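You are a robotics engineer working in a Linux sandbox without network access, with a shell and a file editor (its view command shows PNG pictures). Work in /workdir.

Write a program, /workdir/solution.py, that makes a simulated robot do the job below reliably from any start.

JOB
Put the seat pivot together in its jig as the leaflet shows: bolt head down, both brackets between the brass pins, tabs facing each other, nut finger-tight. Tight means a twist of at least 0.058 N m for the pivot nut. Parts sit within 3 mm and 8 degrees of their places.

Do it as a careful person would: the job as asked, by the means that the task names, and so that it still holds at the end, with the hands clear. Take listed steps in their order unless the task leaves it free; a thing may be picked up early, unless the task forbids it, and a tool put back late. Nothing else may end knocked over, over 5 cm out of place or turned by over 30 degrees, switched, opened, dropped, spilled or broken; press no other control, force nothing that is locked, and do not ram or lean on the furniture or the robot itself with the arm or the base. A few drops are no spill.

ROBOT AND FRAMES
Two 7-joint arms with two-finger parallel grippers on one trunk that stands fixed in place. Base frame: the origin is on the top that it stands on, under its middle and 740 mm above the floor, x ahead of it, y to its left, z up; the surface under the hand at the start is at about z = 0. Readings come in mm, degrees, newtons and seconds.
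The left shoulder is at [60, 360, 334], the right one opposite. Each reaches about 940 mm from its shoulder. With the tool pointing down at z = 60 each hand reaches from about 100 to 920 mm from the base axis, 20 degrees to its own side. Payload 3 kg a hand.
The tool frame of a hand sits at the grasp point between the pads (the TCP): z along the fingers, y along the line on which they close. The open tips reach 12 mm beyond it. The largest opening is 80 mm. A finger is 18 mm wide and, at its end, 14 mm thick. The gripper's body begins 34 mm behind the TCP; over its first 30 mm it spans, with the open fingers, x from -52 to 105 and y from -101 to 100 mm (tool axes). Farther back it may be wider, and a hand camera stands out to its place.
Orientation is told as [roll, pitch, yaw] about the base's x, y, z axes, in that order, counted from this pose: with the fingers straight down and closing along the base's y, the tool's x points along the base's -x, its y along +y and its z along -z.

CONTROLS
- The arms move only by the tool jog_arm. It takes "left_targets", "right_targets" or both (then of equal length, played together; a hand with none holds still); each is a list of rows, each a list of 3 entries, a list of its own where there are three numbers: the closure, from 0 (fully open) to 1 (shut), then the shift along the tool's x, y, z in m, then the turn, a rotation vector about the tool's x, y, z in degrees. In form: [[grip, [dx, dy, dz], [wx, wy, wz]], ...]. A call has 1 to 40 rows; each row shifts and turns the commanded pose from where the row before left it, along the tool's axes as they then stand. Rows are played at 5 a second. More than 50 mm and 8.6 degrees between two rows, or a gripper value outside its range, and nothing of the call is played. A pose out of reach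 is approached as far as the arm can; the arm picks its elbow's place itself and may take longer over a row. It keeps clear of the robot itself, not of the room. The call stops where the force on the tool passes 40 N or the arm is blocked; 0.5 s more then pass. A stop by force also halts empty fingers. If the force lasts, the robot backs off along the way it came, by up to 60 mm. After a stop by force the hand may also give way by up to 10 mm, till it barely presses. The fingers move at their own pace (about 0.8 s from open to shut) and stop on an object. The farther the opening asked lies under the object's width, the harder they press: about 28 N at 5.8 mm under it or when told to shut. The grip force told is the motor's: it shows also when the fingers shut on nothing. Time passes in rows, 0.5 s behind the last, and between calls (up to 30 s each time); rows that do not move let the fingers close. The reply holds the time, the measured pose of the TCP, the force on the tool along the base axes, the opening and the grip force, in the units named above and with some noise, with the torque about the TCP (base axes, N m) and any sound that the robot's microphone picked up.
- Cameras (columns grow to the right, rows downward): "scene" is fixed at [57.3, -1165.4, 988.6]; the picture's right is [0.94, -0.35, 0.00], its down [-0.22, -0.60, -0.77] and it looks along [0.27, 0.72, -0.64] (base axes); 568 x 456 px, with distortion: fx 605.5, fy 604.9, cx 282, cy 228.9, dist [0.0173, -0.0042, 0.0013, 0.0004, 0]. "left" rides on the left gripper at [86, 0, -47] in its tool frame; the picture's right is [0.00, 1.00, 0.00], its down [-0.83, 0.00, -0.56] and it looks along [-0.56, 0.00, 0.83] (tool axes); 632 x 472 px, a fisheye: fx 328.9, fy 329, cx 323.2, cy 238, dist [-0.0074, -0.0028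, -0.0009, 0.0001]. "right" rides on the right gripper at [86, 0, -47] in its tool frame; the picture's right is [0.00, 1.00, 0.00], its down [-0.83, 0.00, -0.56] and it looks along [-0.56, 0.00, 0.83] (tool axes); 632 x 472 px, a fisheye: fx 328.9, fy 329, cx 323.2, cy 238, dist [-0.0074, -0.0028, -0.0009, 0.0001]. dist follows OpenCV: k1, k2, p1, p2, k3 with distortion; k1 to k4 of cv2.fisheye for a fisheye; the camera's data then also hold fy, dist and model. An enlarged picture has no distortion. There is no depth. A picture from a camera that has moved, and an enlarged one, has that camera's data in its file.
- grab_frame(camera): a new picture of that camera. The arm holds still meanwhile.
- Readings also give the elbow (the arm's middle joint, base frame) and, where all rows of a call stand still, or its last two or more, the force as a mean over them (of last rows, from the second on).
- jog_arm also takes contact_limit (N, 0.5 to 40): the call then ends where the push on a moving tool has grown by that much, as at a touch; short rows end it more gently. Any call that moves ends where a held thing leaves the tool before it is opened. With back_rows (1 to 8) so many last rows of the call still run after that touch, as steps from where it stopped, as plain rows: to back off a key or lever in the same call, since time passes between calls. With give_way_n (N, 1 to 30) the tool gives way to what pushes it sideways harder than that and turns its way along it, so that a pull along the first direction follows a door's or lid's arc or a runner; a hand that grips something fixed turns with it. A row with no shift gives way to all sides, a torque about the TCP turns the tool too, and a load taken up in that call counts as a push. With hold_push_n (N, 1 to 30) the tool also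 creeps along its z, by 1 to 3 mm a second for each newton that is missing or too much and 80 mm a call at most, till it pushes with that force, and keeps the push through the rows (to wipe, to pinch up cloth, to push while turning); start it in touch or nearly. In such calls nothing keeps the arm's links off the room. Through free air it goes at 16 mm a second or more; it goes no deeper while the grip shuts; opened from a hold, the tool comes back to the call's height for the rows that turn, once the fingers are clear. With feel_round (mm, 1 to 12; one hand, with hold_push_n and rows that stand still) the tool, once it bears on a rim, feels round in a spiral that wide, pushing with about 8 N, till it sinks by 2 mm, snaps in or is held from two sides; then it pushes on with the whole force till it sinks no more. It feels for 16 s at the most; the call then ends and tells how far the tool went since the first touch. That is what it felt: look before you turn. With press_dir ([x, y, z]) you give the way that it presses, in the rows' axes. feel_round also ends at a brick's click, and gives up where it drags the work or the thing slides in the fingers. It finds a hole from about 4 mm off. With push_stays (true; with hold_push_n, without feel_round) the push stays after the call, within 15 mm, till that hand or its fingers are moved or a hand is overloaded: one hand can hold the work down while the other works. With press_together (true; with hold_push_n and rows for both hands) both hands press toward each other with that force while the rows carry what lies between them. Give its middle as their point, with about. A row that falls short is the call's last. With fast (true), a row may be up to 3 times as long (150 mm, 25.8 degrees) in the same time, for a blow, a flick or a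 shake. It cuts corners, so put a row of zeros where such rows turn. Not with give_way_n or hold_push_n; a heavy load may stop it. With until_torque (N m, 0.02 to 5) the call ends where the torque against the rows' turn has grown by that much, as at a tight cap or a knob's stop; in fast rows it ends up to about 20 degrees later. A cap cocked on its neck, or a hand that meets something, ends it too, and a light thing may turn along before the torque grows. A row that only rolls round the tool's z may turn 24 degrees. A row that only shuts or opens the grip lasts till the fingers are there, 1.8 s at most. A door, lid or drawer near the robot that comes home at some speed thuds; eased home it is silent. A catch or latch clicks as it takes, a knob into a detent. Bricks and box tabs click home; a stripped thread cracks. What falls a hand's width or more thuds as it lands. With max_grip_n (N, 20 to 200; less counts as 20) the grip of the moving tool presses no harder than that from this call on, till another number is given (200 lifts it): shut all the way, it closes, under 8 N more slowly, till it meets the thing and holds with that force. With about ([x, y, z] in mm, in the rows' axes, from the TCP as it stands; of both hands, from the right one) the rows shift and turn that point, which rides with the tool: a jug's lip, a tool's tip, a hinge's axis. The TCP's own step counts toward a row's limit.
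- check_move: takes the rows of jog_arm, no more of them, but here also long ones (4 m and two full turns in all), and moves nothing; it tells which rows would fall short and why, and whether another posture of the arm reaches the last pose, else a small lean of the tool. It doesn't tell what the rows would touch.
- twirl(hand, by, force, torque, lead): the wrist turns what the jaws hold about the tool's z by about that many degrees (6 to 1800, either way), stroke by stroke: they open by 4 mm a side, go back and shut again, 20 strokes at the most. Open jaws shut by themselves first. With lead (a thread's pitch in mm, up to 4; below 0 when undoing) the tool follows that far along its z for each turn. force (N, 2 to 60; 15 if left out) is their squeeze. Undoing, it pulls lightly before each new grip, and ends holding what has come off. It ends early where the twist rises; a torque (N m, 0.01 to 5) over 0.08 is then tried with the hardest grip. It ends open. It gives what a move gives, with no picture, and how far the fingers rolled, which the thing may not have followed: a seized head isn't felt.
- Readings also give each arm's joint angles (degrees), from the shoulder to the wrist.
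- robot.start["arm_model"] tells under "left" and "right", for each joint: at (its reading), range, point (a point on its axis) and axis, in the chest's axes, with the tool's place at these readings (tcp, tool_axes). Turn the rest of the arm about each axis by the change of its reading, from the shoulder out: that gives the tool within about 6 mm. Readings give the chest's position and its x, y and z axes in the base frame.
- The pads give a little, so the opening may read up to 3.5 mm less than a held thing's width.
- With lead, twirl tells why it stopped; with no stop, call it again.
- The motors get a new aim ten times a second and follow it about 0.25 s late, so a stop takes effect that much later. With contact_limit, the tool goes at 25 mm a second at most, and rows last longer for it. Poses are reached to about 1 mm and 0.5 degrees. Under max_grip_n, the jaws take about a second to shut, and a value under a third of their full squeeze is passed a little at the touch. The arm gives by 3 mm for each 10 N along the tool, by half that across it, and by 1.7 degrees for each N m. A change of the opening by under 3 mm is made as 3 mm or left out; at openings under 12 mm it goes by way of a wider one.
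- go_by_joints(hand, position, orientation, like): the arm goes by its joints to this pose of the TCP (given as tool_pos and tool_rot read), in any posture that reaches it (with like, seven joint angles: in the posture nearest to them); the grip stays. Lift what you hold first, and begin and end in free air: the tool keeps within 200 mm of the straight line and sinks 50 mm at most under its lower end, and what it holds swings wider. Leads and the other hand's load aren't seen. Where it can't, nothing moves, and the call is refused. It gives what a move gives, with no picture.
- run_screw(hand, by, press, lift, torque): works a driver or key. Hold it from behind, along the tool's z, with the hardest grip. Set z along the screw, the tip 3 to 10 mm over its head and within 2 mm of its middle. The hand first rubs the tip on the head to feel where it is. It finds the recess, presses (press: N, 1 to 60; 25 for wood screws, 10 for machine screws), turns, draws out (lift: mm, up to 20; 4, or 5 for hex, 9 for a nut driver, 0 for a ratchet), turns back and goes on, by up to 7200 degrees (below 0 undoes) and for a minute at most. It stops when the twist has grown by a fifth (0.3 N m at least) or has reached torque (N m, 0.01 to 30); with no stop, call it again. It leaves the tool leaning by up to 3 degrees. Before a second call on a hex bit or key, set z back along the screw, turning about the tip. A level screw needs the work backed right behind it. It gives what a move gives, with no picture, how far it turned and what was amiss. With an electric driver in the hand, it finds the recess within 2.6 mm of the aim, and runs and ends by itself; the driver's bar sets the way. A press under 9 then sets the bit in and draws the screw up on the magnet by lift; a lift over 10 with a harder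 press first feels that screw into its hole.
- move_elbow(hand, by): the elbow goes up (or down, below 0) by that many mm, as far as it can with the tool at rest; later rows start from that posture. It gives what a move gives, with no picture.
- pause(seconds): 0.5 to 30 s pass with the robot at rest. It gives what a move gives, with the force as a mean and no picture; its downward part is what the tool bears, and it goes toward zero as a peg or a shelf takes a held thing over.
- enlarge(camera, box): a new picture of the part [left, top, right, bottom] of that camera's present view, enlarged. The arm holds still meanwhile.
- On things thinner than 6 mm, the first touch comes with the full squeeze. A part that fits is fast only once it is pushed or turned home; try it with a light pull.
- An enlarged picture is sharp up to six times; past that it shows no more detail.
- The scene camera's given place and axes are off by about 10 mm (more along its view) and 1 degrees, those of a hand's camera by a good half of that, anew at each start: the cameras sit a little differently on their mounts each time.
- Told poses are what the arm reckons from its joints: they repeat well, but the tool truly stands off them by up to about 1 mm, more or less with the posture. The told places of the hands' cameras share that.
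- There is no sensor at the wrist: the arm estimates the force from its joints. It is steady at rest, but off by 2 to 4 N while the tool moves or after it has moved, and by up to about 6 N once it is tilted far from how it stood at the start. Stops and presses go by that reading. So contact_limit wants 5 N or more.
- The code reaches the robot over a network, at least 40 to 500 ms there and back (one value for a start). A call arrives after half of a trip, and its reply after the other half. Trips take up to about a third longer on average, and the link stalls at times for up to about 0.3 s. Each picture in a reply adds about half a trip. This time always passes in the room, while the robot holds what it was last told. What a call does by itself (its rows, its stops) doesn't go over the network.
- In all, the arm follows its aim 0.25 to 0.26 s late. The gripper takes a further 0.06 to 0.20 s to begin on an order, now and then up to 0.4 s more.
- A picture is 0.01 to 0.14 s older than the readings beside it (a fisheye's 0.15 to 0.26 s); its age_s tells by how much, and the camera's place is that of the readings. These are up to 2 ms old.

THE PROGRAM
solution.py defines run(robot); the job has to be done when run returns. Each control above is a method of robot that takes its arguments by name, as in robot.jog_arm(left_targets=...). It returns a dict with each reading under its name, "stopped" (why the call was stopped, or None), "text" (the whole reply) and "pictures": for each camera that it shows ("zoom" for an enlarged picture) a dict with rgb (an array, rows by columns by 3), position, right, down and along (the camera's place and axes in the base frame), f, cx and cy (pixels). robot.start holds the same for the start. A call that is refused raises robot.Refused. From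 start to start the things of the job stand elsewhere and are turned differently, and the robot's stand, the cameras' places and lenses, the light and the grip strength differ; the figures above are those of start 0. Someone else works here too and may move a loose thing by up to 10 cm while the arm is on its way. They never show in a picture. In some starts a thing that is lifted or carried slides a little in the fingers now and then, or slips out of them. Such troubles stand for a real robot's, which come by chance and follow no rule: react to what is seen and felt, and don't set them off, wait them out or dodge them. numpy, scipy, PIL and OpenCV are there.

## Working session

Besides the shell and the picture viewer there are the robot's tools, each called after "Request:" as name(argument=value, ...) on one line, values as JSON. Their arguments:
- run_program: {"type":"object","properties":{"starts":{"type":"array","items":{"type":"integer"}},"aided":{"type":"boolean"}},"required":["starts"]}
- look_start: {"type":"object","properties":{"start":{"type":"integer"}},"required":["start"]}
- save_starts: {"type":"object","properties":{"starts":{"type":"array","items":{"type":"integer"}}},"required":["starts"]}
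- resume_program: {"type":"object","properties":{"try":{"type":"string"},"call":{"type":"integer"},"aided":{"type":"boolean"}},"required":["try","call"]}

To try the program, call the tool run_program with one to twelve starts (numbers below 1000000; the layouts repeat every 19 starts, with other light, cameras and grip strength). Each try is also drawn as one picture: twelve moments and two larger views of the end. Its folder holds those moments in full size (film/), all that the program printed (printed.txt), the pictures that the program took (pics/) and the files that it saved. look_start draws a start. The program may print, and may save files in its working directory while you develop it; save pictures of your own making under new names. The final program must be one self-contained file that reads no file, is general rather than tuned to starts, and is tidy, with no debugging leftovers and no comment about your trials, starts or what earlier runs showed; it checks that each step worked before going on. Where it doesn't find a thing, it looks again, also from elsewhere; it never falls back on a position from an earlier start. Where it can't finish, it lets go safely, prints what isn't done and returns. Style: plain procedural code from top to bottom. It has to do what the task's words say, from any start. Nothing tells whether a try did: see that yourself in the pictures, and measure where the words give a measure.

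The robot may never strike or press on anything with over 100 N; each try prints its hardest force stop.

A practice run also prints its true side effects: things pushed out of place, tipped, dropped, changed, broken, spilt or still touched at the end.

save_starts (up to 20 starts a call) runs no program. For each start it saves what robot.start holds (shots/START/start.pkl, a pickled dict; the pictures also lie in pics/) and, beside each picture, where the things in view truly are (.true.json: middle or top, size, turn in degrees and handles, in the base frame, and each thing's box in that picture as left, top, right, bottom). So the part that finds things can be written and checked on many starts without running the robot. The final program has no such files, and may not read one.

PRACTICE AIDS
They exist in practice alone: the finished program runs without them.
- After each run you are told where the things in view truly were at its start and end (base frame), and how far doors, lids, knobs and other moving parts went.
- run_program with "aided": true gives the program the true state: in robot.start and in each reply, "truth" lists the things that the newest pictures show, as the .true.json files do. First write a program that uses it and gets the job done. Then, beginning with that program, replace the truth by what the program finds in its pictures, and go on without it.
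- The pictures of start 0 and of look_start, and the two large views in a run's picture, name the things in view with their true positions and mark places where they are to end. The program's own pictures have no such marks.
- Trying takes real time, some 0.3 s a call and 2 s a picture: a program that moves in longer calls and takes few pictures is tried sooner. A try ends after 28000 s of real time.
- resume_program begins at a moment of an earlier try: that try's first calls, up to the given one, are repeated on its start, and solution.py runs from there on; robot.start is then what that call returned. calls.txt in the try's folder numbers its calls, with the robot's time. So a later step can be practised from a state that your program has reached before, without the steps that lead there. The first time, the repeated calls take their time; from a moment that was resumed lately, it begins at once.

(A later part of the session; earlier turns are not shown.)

View /workdir/runs/044_start77/film.png

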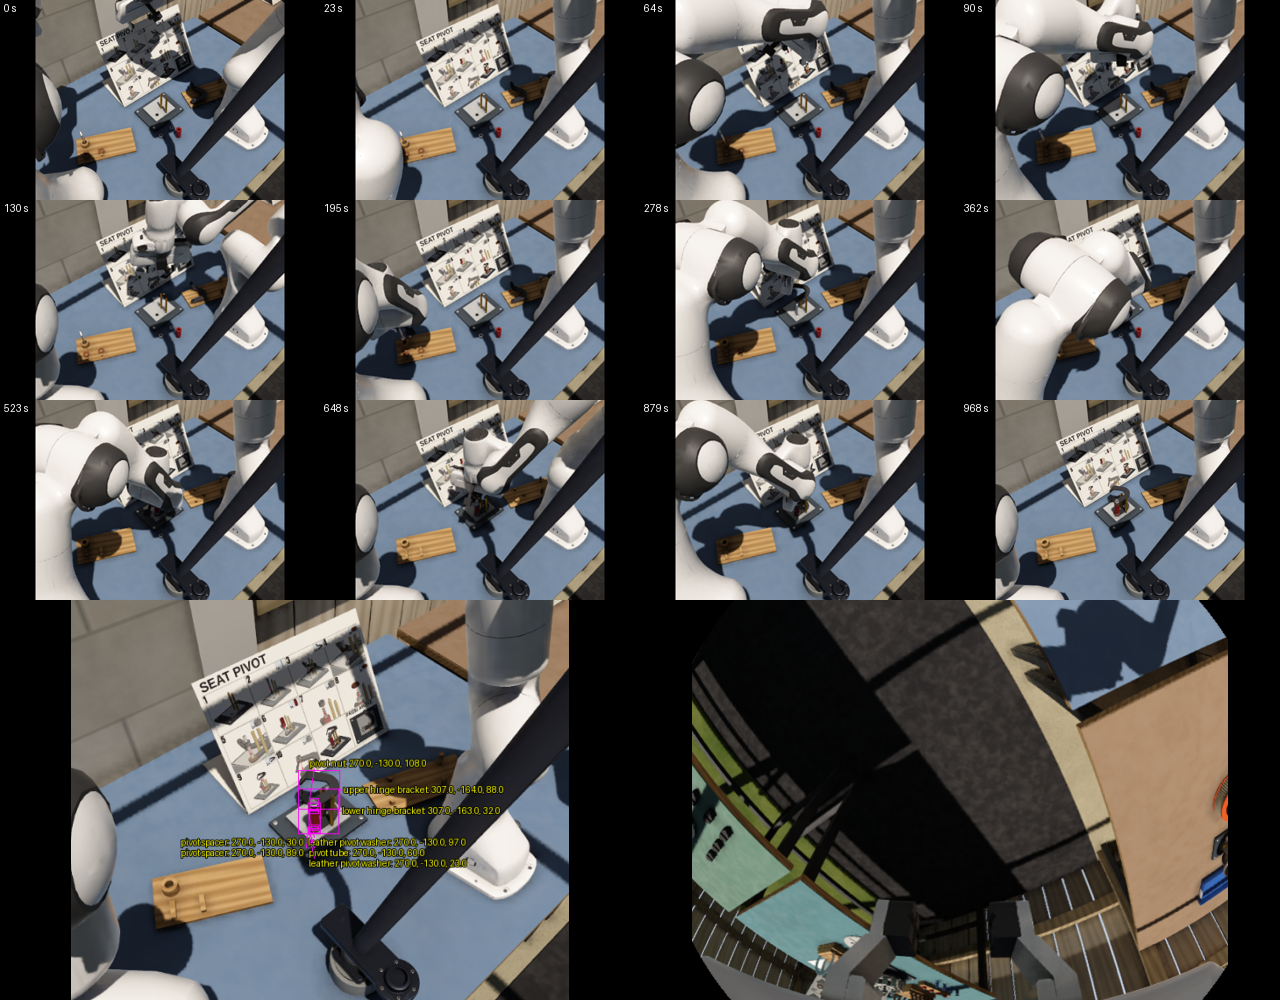

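Request:
run_program(starts=[73,74,75,76,78,79,80,81,82,83,84,85])

```text
start 73: the program ran to its end; ended at 793 s after 453 calls; force stops 0; side effects: none; picture: runs/045_start73/film.png
truly, at the start (base frame, mm): pivot bolt middle [390.0, 195.0, 58.0], turned -90.0 degrees; lower hinge bracket middle [314.0, -353.0, 36.0], turned -61.0 degrees; leather pivot washer middle [344.0, 195.0, 18.0], turned -90.0 degrees; pivot spacer middle [411.0, 258.0, 6.0], turned 179.0 degrees; pivot tube middle [251.0, 259.0, 24.0], turned -132.0 degrees; pivot spacer middle [450.0, -29.0, 6.0], turned 23.0 degrees; leather pivot washer middle [344.0, 140.0, 18.0], turned -90.0 degrees; upper hinge bracket middle [429.0, -491.0, 7.0], turned -68.0 degrees; pivot nut middle [281.0, -23.0, 5.0], turned -34.0 degrees; leaflet middle [610.0, -34.0, 133.0], turned -93.0 degrees; hardware board middle [370.0, 120.0, 15.0], turned -90.0 degrees
truly, at the end (base frame, mm): pivot bolt middle [370.0, -130.0, 61.0], turned -150.0 degrees; lower hinge bracket middle [408.0, -162.0, 32.0], turned -89.0 degrees; leather pivot washer middle [370.0, -130.0, 23.0], turned -165.0 degrees; pivot spacer middle [370.0, -130.0, 30.0], turned -178.0 degrees; pivot tube middle [370.0, -130.0, 60.0], turned -86.0 degrees; pivot spacer middle [370.0, -130.0, 89.0], turned 72.0 degrees; leather pivot washer middle [370.0, -130.0, 97.0], turned -152.0 degrees; upper hinge bracket middle [407.0, -164.0, 88.0], turned -91.0 degrees; pivot nut middle [370.0, -130.0, 108.0], turned -95.0 degrees
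Setback with the spacer: the right hand did not get there: stopped in row 7 (right hand): the held thing left the tool; the commanded pose is now the measured one
The seat pivot is assembled and its nut is tight.

start 74: the program ran to its end; ended at 918 s after 461 calls; force stops 0; side effects: none; picture: runs/045_start74/film.png
truly, at the start (base frame, mm): pivot bolt middle [322.0, 180.0, 58.0], turned -78.0 degrees; lower hinge bracket middle [371.0, -406.0, 36.0], turned -63.0 degrees; leather pivot washer middle [277.0, 171.0, 18.0], turned -78.0 degrees; pivot spacer middle [449.0, -14.0, 6.0], turned 49.0 degrees; pivot tube middle [426.0, 89.0, 24.0], turned -47.0 degrees; pivot spacer middle [546.0, 86.0, 6.0], turned 115.0 degrees; leather pivot washer middle [289.0, 117.0, 18.0], turned -78.0 degrees; upper hinge bracket middle [430.0, -521.0, 31.0], turned -63.0 degrees; pivot nut middle [283.0, -186.0, 5.0], turned 19.0 degrees; leaflet middle [627.0, -206.0, 133.0], turned -92.0 degrees
truly, at the end (base frame, mm): pivot bolt middle [370.0, -180.0, 61.0], turned -152.0 degrees; lower hinge bracket middle [408.0, -212.0, 32.0], turned -89.0 degrees; leather pivot washer middle [370.0, -180.0, 97.0], turned -18.0 degrees; pivot spacer middle [370.0, -180.0, 30.0], turned 125.0 degrees; pivot tube middle [370.0, -180.0, 60.0], turned 11.0 degrees; pivot spacer middle [370.0, -180.0, 89.0], turned -170.0 degrees; leather pivot washer middle [370.0, -180.0, 23.0], turned -153.0 degrees; upper hinge bracket middle [408.0, -213.0, 88.0], turned -90.0 degrees; pivot nut middle [370.0, -180.0, 108.0], turned 19.0 degrees
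The seat pivot is assembled and its nut is tight.

start 75: the program ran to its end; ended at 991 s after 481 calls; force stops 0; side effects: none; picture: runs/045_start75/film.png
truly, at the start (base frame, mm): pivot bolt middle [366.0, 197.0, 58.0], turned -89.0 degrees; lower hinge bracket middle [247.0, -334.0, 36.0], turned -56.0 degrees; leather pivot washer middle [320.0, 197.0, 18.0], turned -89.0 degrees; pivot spacer middle [358.0, -97.0, 16.0], turned 7.0 degrees; pivot tube middle [211.0, 172.0, 24.0], turned -73.0 degrees; pivot spacer middle [430.0, -23.0, 6.0], turned 120.0 degrees; leather pivot washer middle [321.0, 142.0, 18.0], turned -89.0 degrees; upper hinge bracket middle [288.0, -451.0, 23.0], turned 53.0 degrees; pivot nut middle [333.0, -34.0, 5.0], turned 39.0 degrees; leaflet middle [591.0, -249.0, 133.0], turned -82.0 degrees; hardware board middle [347.0, 122.0, 15.0], turned -89.0 degrees
truly, at the end (base frame, mm): pivot bolt middle [370.0, -130.0, 61.0], turned -152.0 degrees; lower hinge bracket middle [408.0, -162.0, 32.0], turned -89.0 degrees; leather pivot washer middle [370.0, -130.0, 97.0], turned -150.0 degrees; pivot spacer middle [370.0, -130.0, 89.0], turned 113.0 degrees; pivot tube middle [370.0, -130.0, 60.0], turned -3.0 degrees; pivot spacer middle [370.0, -130.0, 30.0], turned -176.0 degrees; leather pivot washer middle [370.0, -130.0, 23.0], turned -149.0 degrees; upper hinge bracket middle [407.0, -164.0, 88.0], turned -91.0 degrees; pivot nut middle [370.0, -130.0, 108.0], turned 75.0 degrees
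Moving the spacer to a better place
The seat pivot is assembled and its nut is tight.

start 76: the program ran to its end; ended at 1068 s after 555 calls; force stops 0; side effects: none; picture: runs/045_start76/film.png
truly, at the start (base frame, mm): pivot bolt middle [423.0, 205.0, 58.0], turned -94.0 degrees; lower hinge bracket middle [416.0, -353.0, 36.0], turned -80.0 degrees; leather pivot washer middle [377.0, 208.0, 18.0], turned -94.0 degrees; pivot spacer middle [535.0, 169.0, 6.0], turned 146.0 degrees; pivot tube middle [303.0, 93.0, 24.0], turned -1.0 degrees; pivot spacer middle [232.0, 191.0, 6.0], turned -70.0 degrees; leather pivot washer middle [373.0, 153.0, 18.0], turned -94.0 degrees; upper hinge bracket middle [448.0, -539.0, 14.0], turned 157.0 degrees; pivot nut middle [282.0, -31.0, 5.0], turned 153.0 degrees; leaflet middle [625.0, -210.0, 133.0], turned -83.0 degrees; hardware board middle [398.0, 131.0, 15.0], turned -94.0 degrees
truly, at the end (base frame, mm): pivot bolt middle [370.0, -130.0, 61.0], turned -152.0 degrees; lower hinge bracket middle [408.0, -162.0, 32.0], turned -89.0 degrees; leather pivot washer middle [370.0, -130.0, 23.0], turned -156.0 degrees; pivot spacer middle [370.0, -130.0, 89.0], turned 84.0 degrees; pivot tube middle [370.0, -130.0, 60.0], turned -79.0 degrees; leather pivot washer middle [371.0, -130.0, 97.0], turned -40.0 degrees; upper hinge bracket middle [407.0, -164.0, 88.0], turned -92.0 degrees; pivot nut middle [370.0, -130.0, 108.0], turned 146.0 degrees
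The bolt did not go in; aiming anew
Setback with the bolt: the bolt cannot be made out between the fingers
Setback with the bolt: the bolt cannot be made out between the fingers
Setback with the spacer: the left hand did not get there: stopped in row 5 (left hand): the held thing left the tool; the commanded pose is now the measured one
The seat pivot is assembled and its nut is tight.

start 78: the program ran to its end; ended at 1101 s after 495 calls; force stops 0; side effects: none; picture: runs/045_start78/film.png
truly, at the start (base frame, mm): pivot bolt middle [240.0, 185.0, 58.0], turned -63.0 degrees; lower hinge bracket middle [307.0, -368.0, 36.0], turned -103.0 degrees; leather pivot washer middle [199.0, 164.0, 18.0], turned -63.0 degrees; pivot spacer middle [310.0, 97.0, 14.0], turned 8.0 degrees; pivot tube middle [432.0, -191.0, 11.0], turned -87.0 degrees; pivot spacer middle [392.0, 38.0, 6.0], turned 79.0 degrees; leather pivot washer middle [224.0, 115.0, 18.0], turned -63.0 degrees; upper hinge bracket middle [285.0, -521.0, 10.0], turned 118.0 degrees; pivot nut middle [409.0, -27.0, 5.0], turned -131.0 degrees; leaflet middle [586.0, -179.0, 133.0], turned -89.0 degrees; hardware board middle [256.0, 109.0, 15.0], turned -63.0 degrees
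truly, at the end (base frame, mm): pivot bolt middle [320.0, -130.0, 61.0], turned 28.0 degrees; lower hinge bracket middle [358.0, -162.0, 32.0], turned -89.0 degrees; leather pivot washer middle [320.0, -130.0, 23.0], turned -137.0 degrees; pivot spacer middle [320.0, -130.0, 89.0], turned -54.0 degrees; pivot tube middle [320.0, -130.0, 60.0], turned 3.0 degrees; pivot spacer middle [320.0, -130.0, 30.0], turned 11.0 degrees; leather pivot washer middle [320.0, -130.0, 97.0], turned -141.0 degrees; upper hinge bracket middle [357.0, -164.0, 88.0], turned -91.0 degrees; pivot nut middle [320.0, -130.0, 108.0], turned -159.0 degrees
Moving the tube to a better place
Setback with the tube: the tube is no longer where it was
The seat pivot is assembled and its nut is tight.

start 79: the program ran to its end; ended at 812 s after 437 calls; force stops 0; side effects: none; picture: runs/045_start79/film.png
truly, at the start (base frame, mm): pivot bolt middle [335.0, 134.0, 58.0], turned -87.0 degrees; lower hinge bracket middle [318.0, -361.0, 36.0], turned -105.0 degrees; leather pivot washer middle [289.0, 132.0, 18.0], turned -87.0 degrees; pivot spacer middle [312.0, -254.0, 6.0], turned 118.0 degrees; pivot tube middle [509.0, 130.0, 24.0], turned 135.0 degrees; pivot spacer middle [470.0, 135.0, 6.0], turned 179.0 degrees; leather pivot washer middle [292.0, 77.0, 18.0], turned -87.0 degrees; upper hinge bracket middle [283.0, -486.0, 31.0], turned -105.0 degrees; pivot nut middle [441.0, 12.0, 5.0], turned -9.0 degrees; leaflet middle [591.0, -241.0, 133.0], turned -95.0 degrees
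truly, at the end (base frame, mm): pivot bolt middle [370.0, -130.0, 61.0], turned -152.0 degrees; lower hinge bracket middle [408.0, -162.0, 32.0], turned -89.0 degrees; leather pivot washer middle [370.0, -130.0, 23.0], turned -162.0 degrees; pivot spacer middle [370.0, -130.0, 89.0], turned 8.0 degrees; pivot tube middle [370.0, -130.0, 60.0], turned 58.0 degrees; pivot spacer middle [370.0, -130.0, 30.0], turned -108.0 degrees; leather pivot washer middle [370.0, -130.0, 97.0], turned -149.0 degrees; upper hinge bracket middle [407.0, -164.0, 88.0], turned -92.0 degrees; pivot nut middle [370.0, -130.0, 108.0], turned -36.0 degrees
The seat pivot is assembled and its nut is tight.

start 80: the program ran to its end; ended at 871 s after 457 calls; force stops 0; side effects: none; picture: runs/045_start80/film.png
truly, at the start (base frame, mm): pivot bolt middle [390.0, 195.0, 58.0], turned -90.0 degrees; lower hinge bracket middle [440.0, -341.0, 36.0], turned -71.0 degrees; leather pivot washer middle [344.0, 195.0, 18.0], turned -90.0 degrees; pivot spacer middle [432.0, 292.0, 6.0], turned -171.0 degrees; pivot tube middle [208.0, 12.0, 24.0], turned -71.0 degrees; pivot spacer middle [220.0, -149.0, 6.0], turned 80.0 degrees; leather pivot washer middle [344.0, 140.0, 18.0], turned -90.0 degrees; upper hinge bracket middle [513.0, -537.0, 8.0], turned -1.0 degrees; pivot nut middle [280.0, -49.0, 5.0], turned 56.0 degrees; leaflet middle [658.0, -198.0, 133.0], turned -89.0 degrees; hardware board middle [370.0, 120.0, 15.0], turned -90.0 degrees
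truly, at the end (base frame, mm): pivot bolt middle [370.0, -130.0, 61.0], turned -152.0 degrees; lower hinge bracket middle [408.0, -162.0, 32.0], turned -89.0 degrees; leather pivot washer middle [370.0, -130.0, 97.0], turned -151.0 degrees; pivot spacer middle [370.0, -130.0, 30.0], turned 135.0 degrees; pivot tube middle [370.0, -130.0, 60.0], turned -151.0 degrees; leather pivot washer middle [370.0, -130.0, 23.0], turned -166.0 degrees; upper hinge bracket middle [407.0, -164.0, 88.0], turned -91.0 degrees; pivot nut middle [370.0, -130.0, 108.0], turned -47.0 degrees
Setback with the nut: the right hand did not get there: stopped in row 6 (right hand): the held thing left the tool; the commanded pose is now the measured one
The seat pivot is assembled and its nut is tight.

start 81: the program ran to its end; ended at 768 s after 438 calls; force stops 0; side effects: none; picture: runs/045_start81/film.png
truly, at the start (base frame, mm): pivot bolt middle [236.0, 174.0, 58.0], turned -62.0 degrees; lower hinge bracket middle [370.0, -349.0, 36.0], turned -102.0 degrees; leather pivot washer middle [196.0, 153.0, 18.0], turned -62.0 degrees; pivot spacer middle [285.0, -189.0, 6.0], turned -171.0 degrees; pivot tube middle [462.0, -109.0, 24.0], turned 0.0 degrees; pivot spacer middle [460.0, -20.0, 6.0], turned 132.0 degrees; leather pivot washer middle [221.0, 104.0, 18.0], turned -62.0 degrees; upper hinge bracket middle [314.0, -536.0, 8.0], turned -50.0 degrees; pivot nut middle [313.0, 33.0, 13.0], turned -140.0 degrees; leaflet middle [621.0, -56.0, 133.0], turned -81.0 degrees
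truly, at the end (base frame, mm): pivot bolt middle [370.0, -130.0, 61.0], turned 27.0 degrees; lower hinge bracket middle [408.0, -162.0, 32.0], turned -89.0 degrees; leather pivot washer middle [370.0, -130.0, 23.0], turned -158.0 degrees; pivot spacer middle [370.0, -130.0, 30.0], turned 131.0 degrees; pivot tube middle [370.0, -130.0, 60.0], turned 84.0 degrees; pivot spacer middle [370.0, -130.0, 89.0], turned 69.0 degrees; leather pivot washer middle [370.0, -130.0, 97.0], turned -140.0 degrees; upper hinge bracket middle [407.0, -164.0, 88.0], turned -92.0 degrees; pivot nut middle [370.0, -130.0, 108.0], turned 135.0 degrees
The seat pivot is assembled and its nut is tight.

start 82: the program ran to its end; ended at 967 s after 515 calls; force stops 0; side effects: none; picture: runs/045_start82/film.png
truly, at the start (base frame, mm): pivot bolt middle [291.0, 82.0, 58.0], turned -106.0 degrees; lower hinge bracket middle [389.0, -347.0, 36.0], turned -107.0 degrees; leather pivot washer middle [247.0, 94.0, 18.0], turned -106.0 degrees; pivot spacer middle [191.0, -95.0, 9.0], turned -17.0 degrees; pivot tube middle [484.0, -139.0, 11.0], turned 91.0 degrees; pivot spacer middle [501.0, 147.0, 6.0], turned -3.0 degrees; leather pivot washer middle [231.0, 42.0, 18.0], turned -106.0 degrees; upper hinge bracket middle [360.0, -476.0, 7.0], turned 60.0 degrees; pivot nut middle [258.0, -44.0, 13.0], turned -106.0 degrees; leaflet middle [604.0, -200.0, 133.0], turned -93.0 degrees
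truly, at the end (base frame, mm): pivot bolt middle [370.0, -130.0, 61.0], turned 147.0 degrees; lower hinge bracket middle [408.0, -162.0, 32.0], turned -89.0 degrees; leather pivot washer middle [370.0, -130.0, 97.0], turned -47.0 degrees; pivot spacer middle [370.0, -130.0, 89.0], turned 114.0 degrees; pivot tube middle [370.0, -130.0, 60.0], turned -44.0 degrees; pivot spacer middle [370.0, -130.0, 30.0], turned -62.0 degrees; leather pivot washer middle [370.0, -130.0, 23.0], turned -179.0 degrees; upper hinge bracket middle [407.0, -164.0, 88.0], turned -92.0 degrees; pivot nut middle [370.0, -130.0, 108.0], turned -101.0 degrees
Moving the tube to a better place
The seat pivot is assembled and its nut is tight.

start 83: the program ran to its end; ended at 939 s after 461 calls; force stops 0; side effects: none; picture: runs/045_start83/film.png
truly, at the start (base frame, mm): pivot bolt middle [284.0, 225.0, 58.0], turned -81.0 degrees; lower hinge bracket middle [351.0, -316.0, 36.0], turned -97.0 degrees; leather pivot washer middle [239.0, 217.0, 18.0], turned -81.0 degrees; pivot spacer middle [426.0, 165.0, 6.0], turned -161.0 degrees; pivot tube middle [427.0, 74.0, 24.0], turned -155.0 degrees; pivot spacer middle [545.0, 157.0, 6.0], turned 107.0 degrees; leather pivot washer middle [248.0, 163.0, 18.0], turned -81.0 degrees; upper hinge bracket middle [343.0, -449.0, 11.0], turned 27.0 degrees; pivot nut middle [320.0, 53.0, 13.0], turned 39.0 degrees; leaflet middle [661.0, -92.0, 133.0], turned -88.0 degrees
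truly, at the end (base frame, mm): pivot bolt middle [370.0, -130.0, 61.0], turned -152.0 degrees; lower hinge bracket middle [408.0, -162.0, 32.0], turned -89.0 degrees; leather pivot washer middle [370.0, -130.0, 97.0], turned -142.0 degrees; pivot spacer middle [370.0, -130.0, 30.0], turned -70.0 degrees; pivot tube middle [370.0, -130.0, 60.0], turned -101.0 degrees; pivot spacer middle [370.0, -130.0, 89.0], turned 117.0 degrees; leather pivot washer middle [370.0, -130.0, 23.0], turned -18.0 degrees; upper hinge bracket middle [407.0, -163.0, 88.0], turned -91.0 degrees; pivot nut middle [370.0, -130.0, 108.0], turned -47.0 degrees
The seat pivot is assembled and its nut is tight.

start 84: the program ran to its end; ended at 884 s after 488 calls; force stops 0; side effects: none; picture: runs/045_start84/film.png
truly, at the start (base frame, mm): pivot bolt middle [327.0, 118.0, 58.0], turned -60.0 degrees; lower hinge bracket middle [333.0, -400.0, 36.0], turned -94.0 degrees; leather pivot washer middle [287.0, 95.0, 18.0], turned -60.0 degrees; pivot spacer middle [241.0, -172.0, 6.0], turned 10.0 degrees; pivot tube middle [388.0, -142.0, 34.0], turned 124.0 degrees; pivot spacer middle [475.0, -119.0, 6.0], turned -55.0 degrees; leather pivot washer middle [314.0, 47.0, 18.0], turned -60.0 degrees; upper hinge bracket middle [352.0, -608.0, 6.0], turned 152.0 degrees; pivot nut middle [395.0, 7.0, 13.0], turned -60.0 degrees; leaflet middle [618.0, -166.0, 133.0], turned -96.0 degrees; bracket rest middle [318.0, -468.0, 21.0], turned -94.0 degrees
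truly, at the end (base frame, mm): pivot bolt middle [370.0, -180.0, 61.0], turned -153.0 degrees; lower hinge bracket middle [408.0, -212.0, 32.0], turned -89.0 degrees; leather pivot washer middle [370.0, -180.0, 23.0], turned -152.0 degrees; pivot spacer middle [370.0, -180.0, 89.0], turned 66.0 degrees; pivot tube middle [370.0, -180.0, 60.0], turned 164.0 degrees; pivot spacer middle [370.0, -180.0, 30.0], turned 36.0 degrees; leather pivot washer middle [370.0, -180.0, 97.0], turned -33.0 degrees; upper hinge bracket middle [407.0, -214.0, 88.0], turned -92.0 degrees; pivot nut middle [370.0, -180.0, 108.0], turned -105.0 degrees
Trying another view: the left arm may not go there
Setback with the nut: the nut is no longer where it was
The seat pivot is assembled and its nut is tight.

start 85: the program ran to its end; ended at 872 s after 469 calls; force stops 0; side effects: none; picture: runs/045_start85/film.png
truly, at the start (base frame, mm): pivot bolt middle [267.0, 292.0, 58.0], turned -69.0 degrees; lower hinge bracket middle [276.0, -300.0, 36.0], turned -110.0 degrees; leather pivot washer middle [225.0, 275.0, 18.0], turned -69.0 degrees; pivot spacer middle [447.0, -45.0, 6.0], turned -77.0 degrees; pivot tube middle [283.0, -64.0, 34.0], turned -60.0 degrees; pivot spacer middle [449.0, 75.0, 6.0], turned -135.0 degrees; leather pivot washer middle [245.0, 224.0, 18.0], turned -69.0 degrees; upper hinge bracket middle [216.0, -498.0, 7.0], turned 112.0 degrees; pivot nut middle [367.0, 27.0, 5.0], turned -98.0 degrees; leaflet middle [586.0, -138.0, 133.0], turned -93.0 degrees; hardware board middle [276.0, 215.0, 15.0], turned -69.0 degrees
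truly, at the end (base frame, mm): pivot bolt middle [320.0, -80.0, 61.0], turned -153.0 degrees; lower hinge bracket middle [358.0, -112.0, 32.0], turned -89.0 degrees; leather pivot washer middle [320.0, -80.0, 23.0], turned -5.0 degrees; pivot spacer middle [320.0, -80.0, 89.0], turned -140.0 degrees; pivot tube middle [320.0, -80.0, 60.0], turned -152.0 degrees; pivot spacer middle [320.0, -80.0, 30.0], turned 166.0 degrees; leather pivot washer middle [320.0, -80.0, 97.0], turned -25.0 degrees; upper hinge bracket middle [357.0, -114.0, 88.0], turned -91.0 degrees; pivot nut middle [320.0, -80.0, 108.0], turned -100.0 degrees
The seat pivot is assembled and its nut is tight.
```

```bash
cd /workdir
ls runs/045_start76 runs/045_start76/film | head -40; ls runs/045_start76/pics | wc -l; head -c 600 runs/045_start76/calls.txt; echo; grep -n twirl runs/045_start76/calls.txt | cut -c1-260
```

```text
runs/045_start76:
calls.txt
film
film.png
pics
printed.txt
solution.py

runs/045_start76/film:
00_0s.png
01_40s.png
02_72s.png
03_108s.png
04_185s.png
05_260s.png
06_323s.png
07_447s.png
08_617s.png
09_805s.png
10_895s.png
11_1068s.png
292
1 1.9 s jog_arm
2 3.5 s jog_arm
3 6.3 s go_by_joints
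4 9.4 s go_by_joints
5 12.6 s go_by_joints
6 14.1 s go_by_joints
7 15.0 s jog_arm
8 15.3 s enlarge
9 15.8 s enlarge
10 16.2 s enlarge
11 18.7 s go_by_joints
12 20.4 s jog_arm
13 20.7 s enlarge
14 21.1 s enlarge
15 21.6 s enlarge
16 23.2 s go_by_joints
17 26.2 s go_by_joints
18 29.6 s go_by_joints
19 32.9 s go_by_joints
20 33.9 s go_by_joints
21 36.7 s go_by_joints
22 39.5 s go_by_joints
23 40.5 s jog_arm
24 40.8 s enlarge
25 41.2 s enlarge
26 41.6 s enlarge
27 44.2 s go_by_joints
28 46.0 s jog_arm
29 46.3 s enlarge
30 46.7 s enlarge
31 47.1 
546:546 983.6 s twirl
547:547 1042.0 s twirl
548:548 1055.1 s twirl
```

View /workdir/runs/045_start76/film.png

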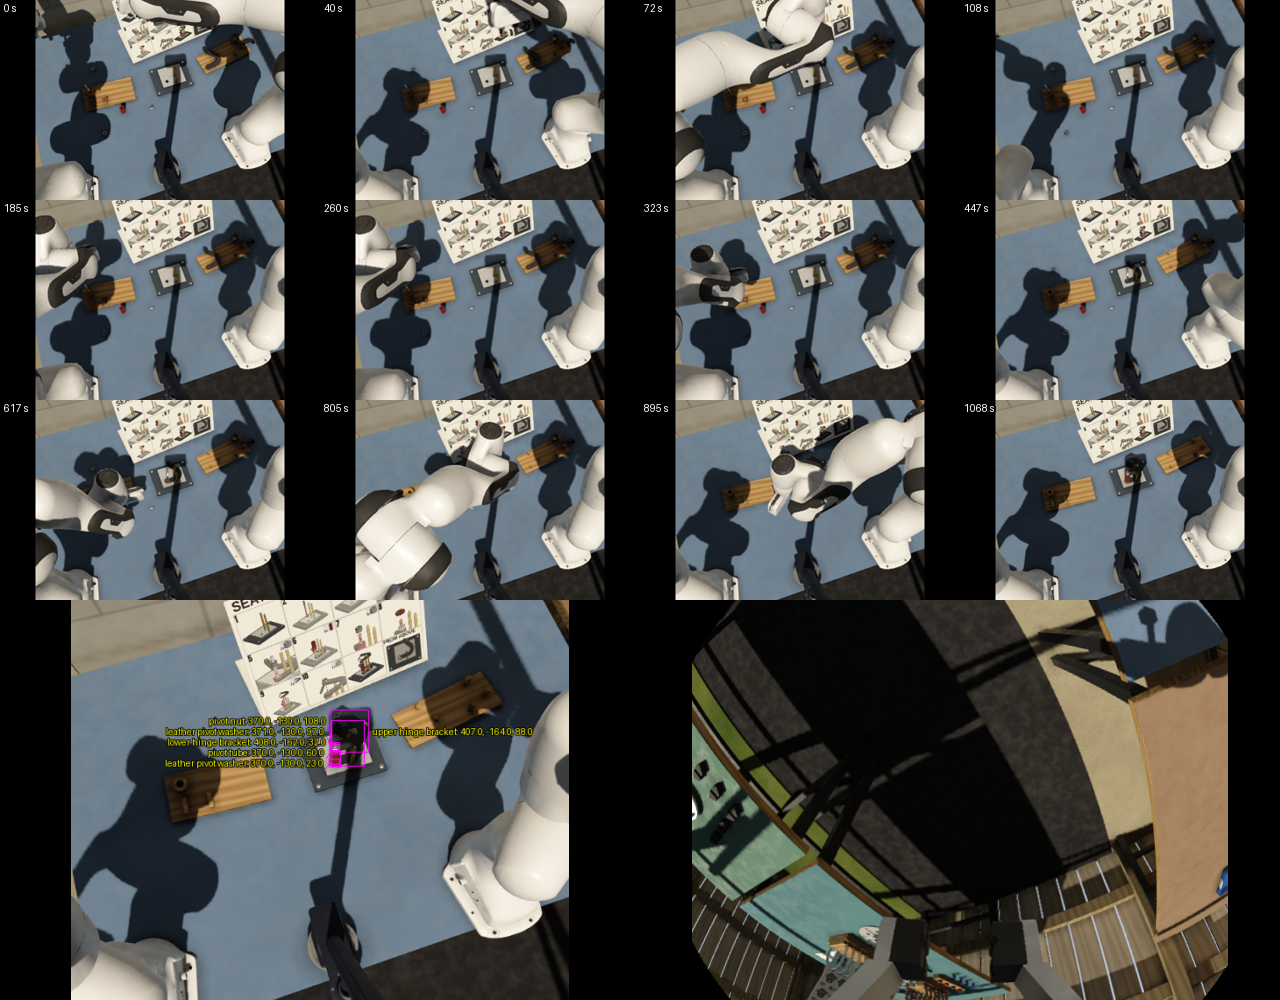

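```bash
cd /workdir && cat dev/pics.py | head -30; ls runs/045_start76/pics | grep png | tr '\n' ' '; echo; ls runs/045_start80/pics | grep png | tail -22 | tr '\n' ' '; echo; awk '$2>150 && $2<340' runs/045_start76/calls.txt | awk '{printf "%s:%s:%s ", $1,$2,substr($4,1,3)}'
```

```text
import sys,glob,numpy as np
from PIL import Image
sys.path.insert(0,'/workdir/dev'); from sheet import sheet
d=sorted(glob.glob('/workdir/runs/%s'%sys.argv[1]))[-1]; ids=[int(x) for x in sys.argv[2:]]
n=len(ids); sheet([np.array(Image.open(f'{d}/n/{i:03d}.jpg').resize((632,632))) for i in ids],'/workdir/v/a.png',min(n,3 if n<7 else 4),labels=ids,scale=1 if n<3 else .7 if n<7 else .55)
000_left.png 000_right.png 000_scene.png 010_zoom.png 011_zoom.png 012_zoom.png 016_zoom.png 017_zoom.png 018_zoom.png 030_zoom.png 031_zoom.png 032_zoom.png 036_zoom.png 037_zoom.png 038_zoom.png 050_zoom.png 054_zoom.png 058_zoom.png 064_zoom.png 070_zoom.png 084_zoom.png 087_zoom.png 091_zoom.png 094_zoom.png 098_zoom.png 107_zoom.png 111_zoom.png 119_zoom.png 120_zoom.png 125_zoom.png 126_zoom.png 127_zoom.png 128_zoom.png 135_zoom.png 136_zoom.png 139_zoom.png 140_zoom.png 141_zoom.png 142_zoom.png 149_zoom.png 150_zoom.png 162_zoom.png 167_zoom.png 174_zoom.png 176_zoom.png 180_zoom.png 181_zoom.png 182_zoom.png 183_zoom.png 190_zoom.png 191_zoom.png 203_zoom.png 207_zoom.png 215_zoom.png 216_zoom.png 220_zoom.png 221_zoom.png 222_zoom.png 223_zoom.png 230_zoom.png 231_zoom.png 235_zoom.png 236_zoom.png 248_zoom.png 252_zoom.png 257_zoom.png 265_zoom.png 266_zoom.png 272_zoom.png 273_zoom.png 274_zoom.png 275_zoom.png 282_zoom.png 283_zoom.png 288_zoom.png 289_zoom.png 297_zoom.png 300_zoom.png 305_zoom.png 312_zoom.png 318_zoom.png 319_zoom.png 320_zoom.png 327_zoom.png 332_zoom.png 333_zoom.png 348_zoom.png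 352_zoom.png 360_zoom.png 366_zoom.png 367_zoom.png 368_zoom.png 374_zoom.png 380_zoom.png 381_zoom.png 389_zoom.png 394_zoom.png 401_zoom.png 407_zoom.png 408_zoom.png 409_zoom.png 424_zoom.png 428_zoom.png 429_zoom.png 433_zoom.png 437_zoom.png 448_zoom.png 451_zoom.png 455_zoom.png 463_zoom.png 469_zoom.png 470_zoom.png 471_zoom.png 477_zoom.png 482_zoom.png 483_zoom.png 486_zoom.png 491_zoom.png 498_zoom.png 504_zoom.png 505_zoom.png 506_zoom.png 512_zoom.png 518_zoom.png 519_zoom.png 529_zoom.png 532_zoom.png 536_zoom.png 544_zoom.png 545_zoom.png 551_zoom.png 552_zoom.png 553_zoom.png 554_zoom.png 560_zoom.png 561_zoom.png 566_zoom.png 567_zoom.png 573_zoom.png 578_zoom.png 585_zoom.png 591_zoom.png 592_zoom.png 593_zoom.png 604_zoom.png 605_zoom.png 
409_zoom.png 416_zoom.png 417_zoom.png 425_zoom.png 426_zoom.png 427_zoom.png 428_zoom.png 434_zoom.png 435_zoom.png 440_zoom.png 441_zoom.png 446_zoom.png 452_zoom.png 464_zoom.png 467_zoom.png 472_zoom.png 480_zoom.png 487_zoom.png 488_zoom.png 489_zoom.png 501_zoom.png 502_zoom.png 
79:172.2:go_ 80:174.8:go_ 81:177.3:go_ 82:181.2:go_ 83:184.8:go_ 84:185.8:jog 85:186.1:enl 86:188.5:jog 87:190.0:go_ 88:191.0:jog 89:191.2:enl 90:193.3:jog 91:195.2:jog 92:196.8:jog 93:198.2:jog 94:199.7:jog 95:201.7:jog 96:202.0:enl 97:203.0:enl 98:205.5:go_ 99:207.3:jog 100:208.5:jog 101:208.7:enl 102:209.7:enl 103:210.2:enl 104:210.7:enl 105:212.0:jog 106:213.4:jog 107:215.0:jog 108:216.5:jog 109:219.0:jog 110:219.3:enl 111:220.2:enl 112:222.3:jog 113:223.5:jog 114:223.7:enl 115:224.7:enl 116:225.2:enl 117:225.7:enl 118:227.0:jog 119:228.4:jog 120:230.0:jog 121:231.6:jog 122:234.2:jog 123:234.4:enl 124:235.3:enl 125:237.2:jog 126:240.0:jog 127:242.9:go_ 128:246.6:jog 129:248.8:jog 130:250.2:jog 131:252.4:jog 132:255.2:jog 133:256.5:go_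 134:257.5:jog 135:257.8:enl 136:259.7:jog 137:261.1:go_ 138:262.1:jog 139:262.4:enl 140:264.7:jog 141:266.7:jog 142:268.0:jog 143:269.6:jog 144:271.4:jog 145:273.3:jog 146:273.6:enl 147:274.6:enl 148:278.1:go_ 149:280.6:jog 150:281.8:jog 151:282.1:enl 152:283.0:enl 153:283.6:enl 154:284.1:enl 155:285.4:jog 156:286.8:jog 157:288.4:jog 158:290.0:jog 159:292.6:jog 160:292.9:enl 161:293.8:enl 162:295.6:jog 163:298.4:jog 164:300.6:go_ 165:303.6:jog 166:305.8:jog 167:307.1:jog 168:309.3:jog 169:312.1:jog 170:313.4:go_ 171:314.4:jog 172:314.7:enl 173:316.5:jog 174:317.9:go_ 175:318.9:jog 176:319.2:enl 177:321.3:jog 178:323.2:jog 179:324.6:jog 180:326.0:jog 181:327.6:jog 182:329.6:jog 183:329.8:enl 184:330.7:enl 185:333.2:go_ 186:335.0:jog 187:336.1:jog 188:336.4:enl 189:337.4:enl 190:337.9:enl 191:338.4:enl 192:339.7:jog 
```

```bash
cd /workdir && grep -n "^def " solution.py | awk -F'[ (]' '{printf "%s%s ", $1, $2}' | sed 's/:def/:/g'
```

```text
38:unit 42:wrap 46:shift 52:turn 59:inverse 63:carry 68:twist_of 72:yaw_of 76:tilt_of 80:between 87:steps 95:pointing_down 100:block 106:post 110:placed 114:distance_to 127:near_to 135:skin 159:edge_rows 164:moved_edges 169:arc 174:rim 185:slab 189:rectangle 193:lathe 218:ring 227:hexagon 231:hex_corners 246:on_strip 252:tab_frame 257:bracket 362:fingers 370:spin 380:shoulder_of 384:chain 397:pose_at 404:limit_room 410:postures 438:track 455:link_balls 470:obstacles 479:hand_points 487:gap_to_feet 493:arm_room 520:hand_room 526:open_air 535:best_posture 562:way_is_clear 573:raised 586:searched_way 615:joint_way 632:check_time 637:command 648:joints_of 652:tool_pose 658:rows_through 668:play 677:still 681:glide 692:press 697:creep 703:by_joints 722:follow 743:go_to_posture 754:park 759:travel 769:set_opening 774:begin 794:as_view 806:camera_of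 810:project 820:pixels_of 824:in_frame 829:present_view 836:enlarge 840:close_up 854:viewing_pose 860:obstruction 866:go_to_look 904:tone_of 911:own_hand 915:hidden 934:facing 941:shown_edges 952:plan_of 969:gradients 976:edge_maps 987:search 1030:apart 1036:edge_offsets 1063:nudged 1067:refine 1117:cell_for 1121:match 1140:add_thing 1145:forget 1149:the 1153:solids_of 1158:go_to_station 1163:find_fixture 1176:note_fixtures 1191:survey 1205:calibrate 1254:fitted_solids 1259:level_at 1266:resting_poses 1283:is_lying 1287:heading_of 1292:borrowed 1309:redness 1318:sightings_at 1346:peaks 1350:spots 1366:screens 1375:tilted 1382:bracket_at 1397:bracket_sightings 1418:lying_bolt 1429:lying_bolt_at 1446:grey_bars 1467:standing_bolt_at 1477:bolt_sightings 1490:is_large 1494:middle_of 1500:loose 1504:still_wanted 1508:known_at 1515:doubt_about 1521:adopt 1532:note_missing 1547:note_parts 1555:look_around 1563:take_stock 1576:hands_for 1582:inspect_large 1603:inspect_bolt 1611:small_part_at 1620:inspect_small 1638:inspect 1660:facing_plane 1669:bolt_at 1674:locate 1712:holds_about 1719:bracket_holds 1744:holds_on 1778:right_side_up 1782:look_alikes 1794:seat_at 1802:seat_of 1807:steps_done 1811:entry_height 1819:hand_skin 1825:backed_off 1831:ways_to_take 1852:surroundings 1856:ways_to_put 1886:easiest 1900:may_fall 1905:righting_leans 1918:plan_grasp 1953:hemmed_in_later 1971:ways_to_set_down 1995:cleared 2002:plan_to_set_down 2024:size_in_view 2029:look_before_grasp 2044:holding 2049:check_grip 2054:held_at 2069:look_at_held 2098:pick_up 2131:nearest_alike 2141:leaning_to 2148:carried_by 2153:look_at_jig 2170:look_at_tip 2183:lookout 2204:aim_at_seat 2220:height_over 2224:feel_way_in 2244:let_go 2250:slide_home 2268:tighten 2281:screw_on 2300:height_on_bolt 2324:is_seated 2347:press_down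 2372:put_in_place 2389:make_sure 2407:withdraw 2414:set_down 2428:set_aside 2440:clear_the_jig 2450:recover 2467:persist 2480:fetch 2495:fit 2502:lower_here 2508:finish 2519:get_bearings 2531:run 
```

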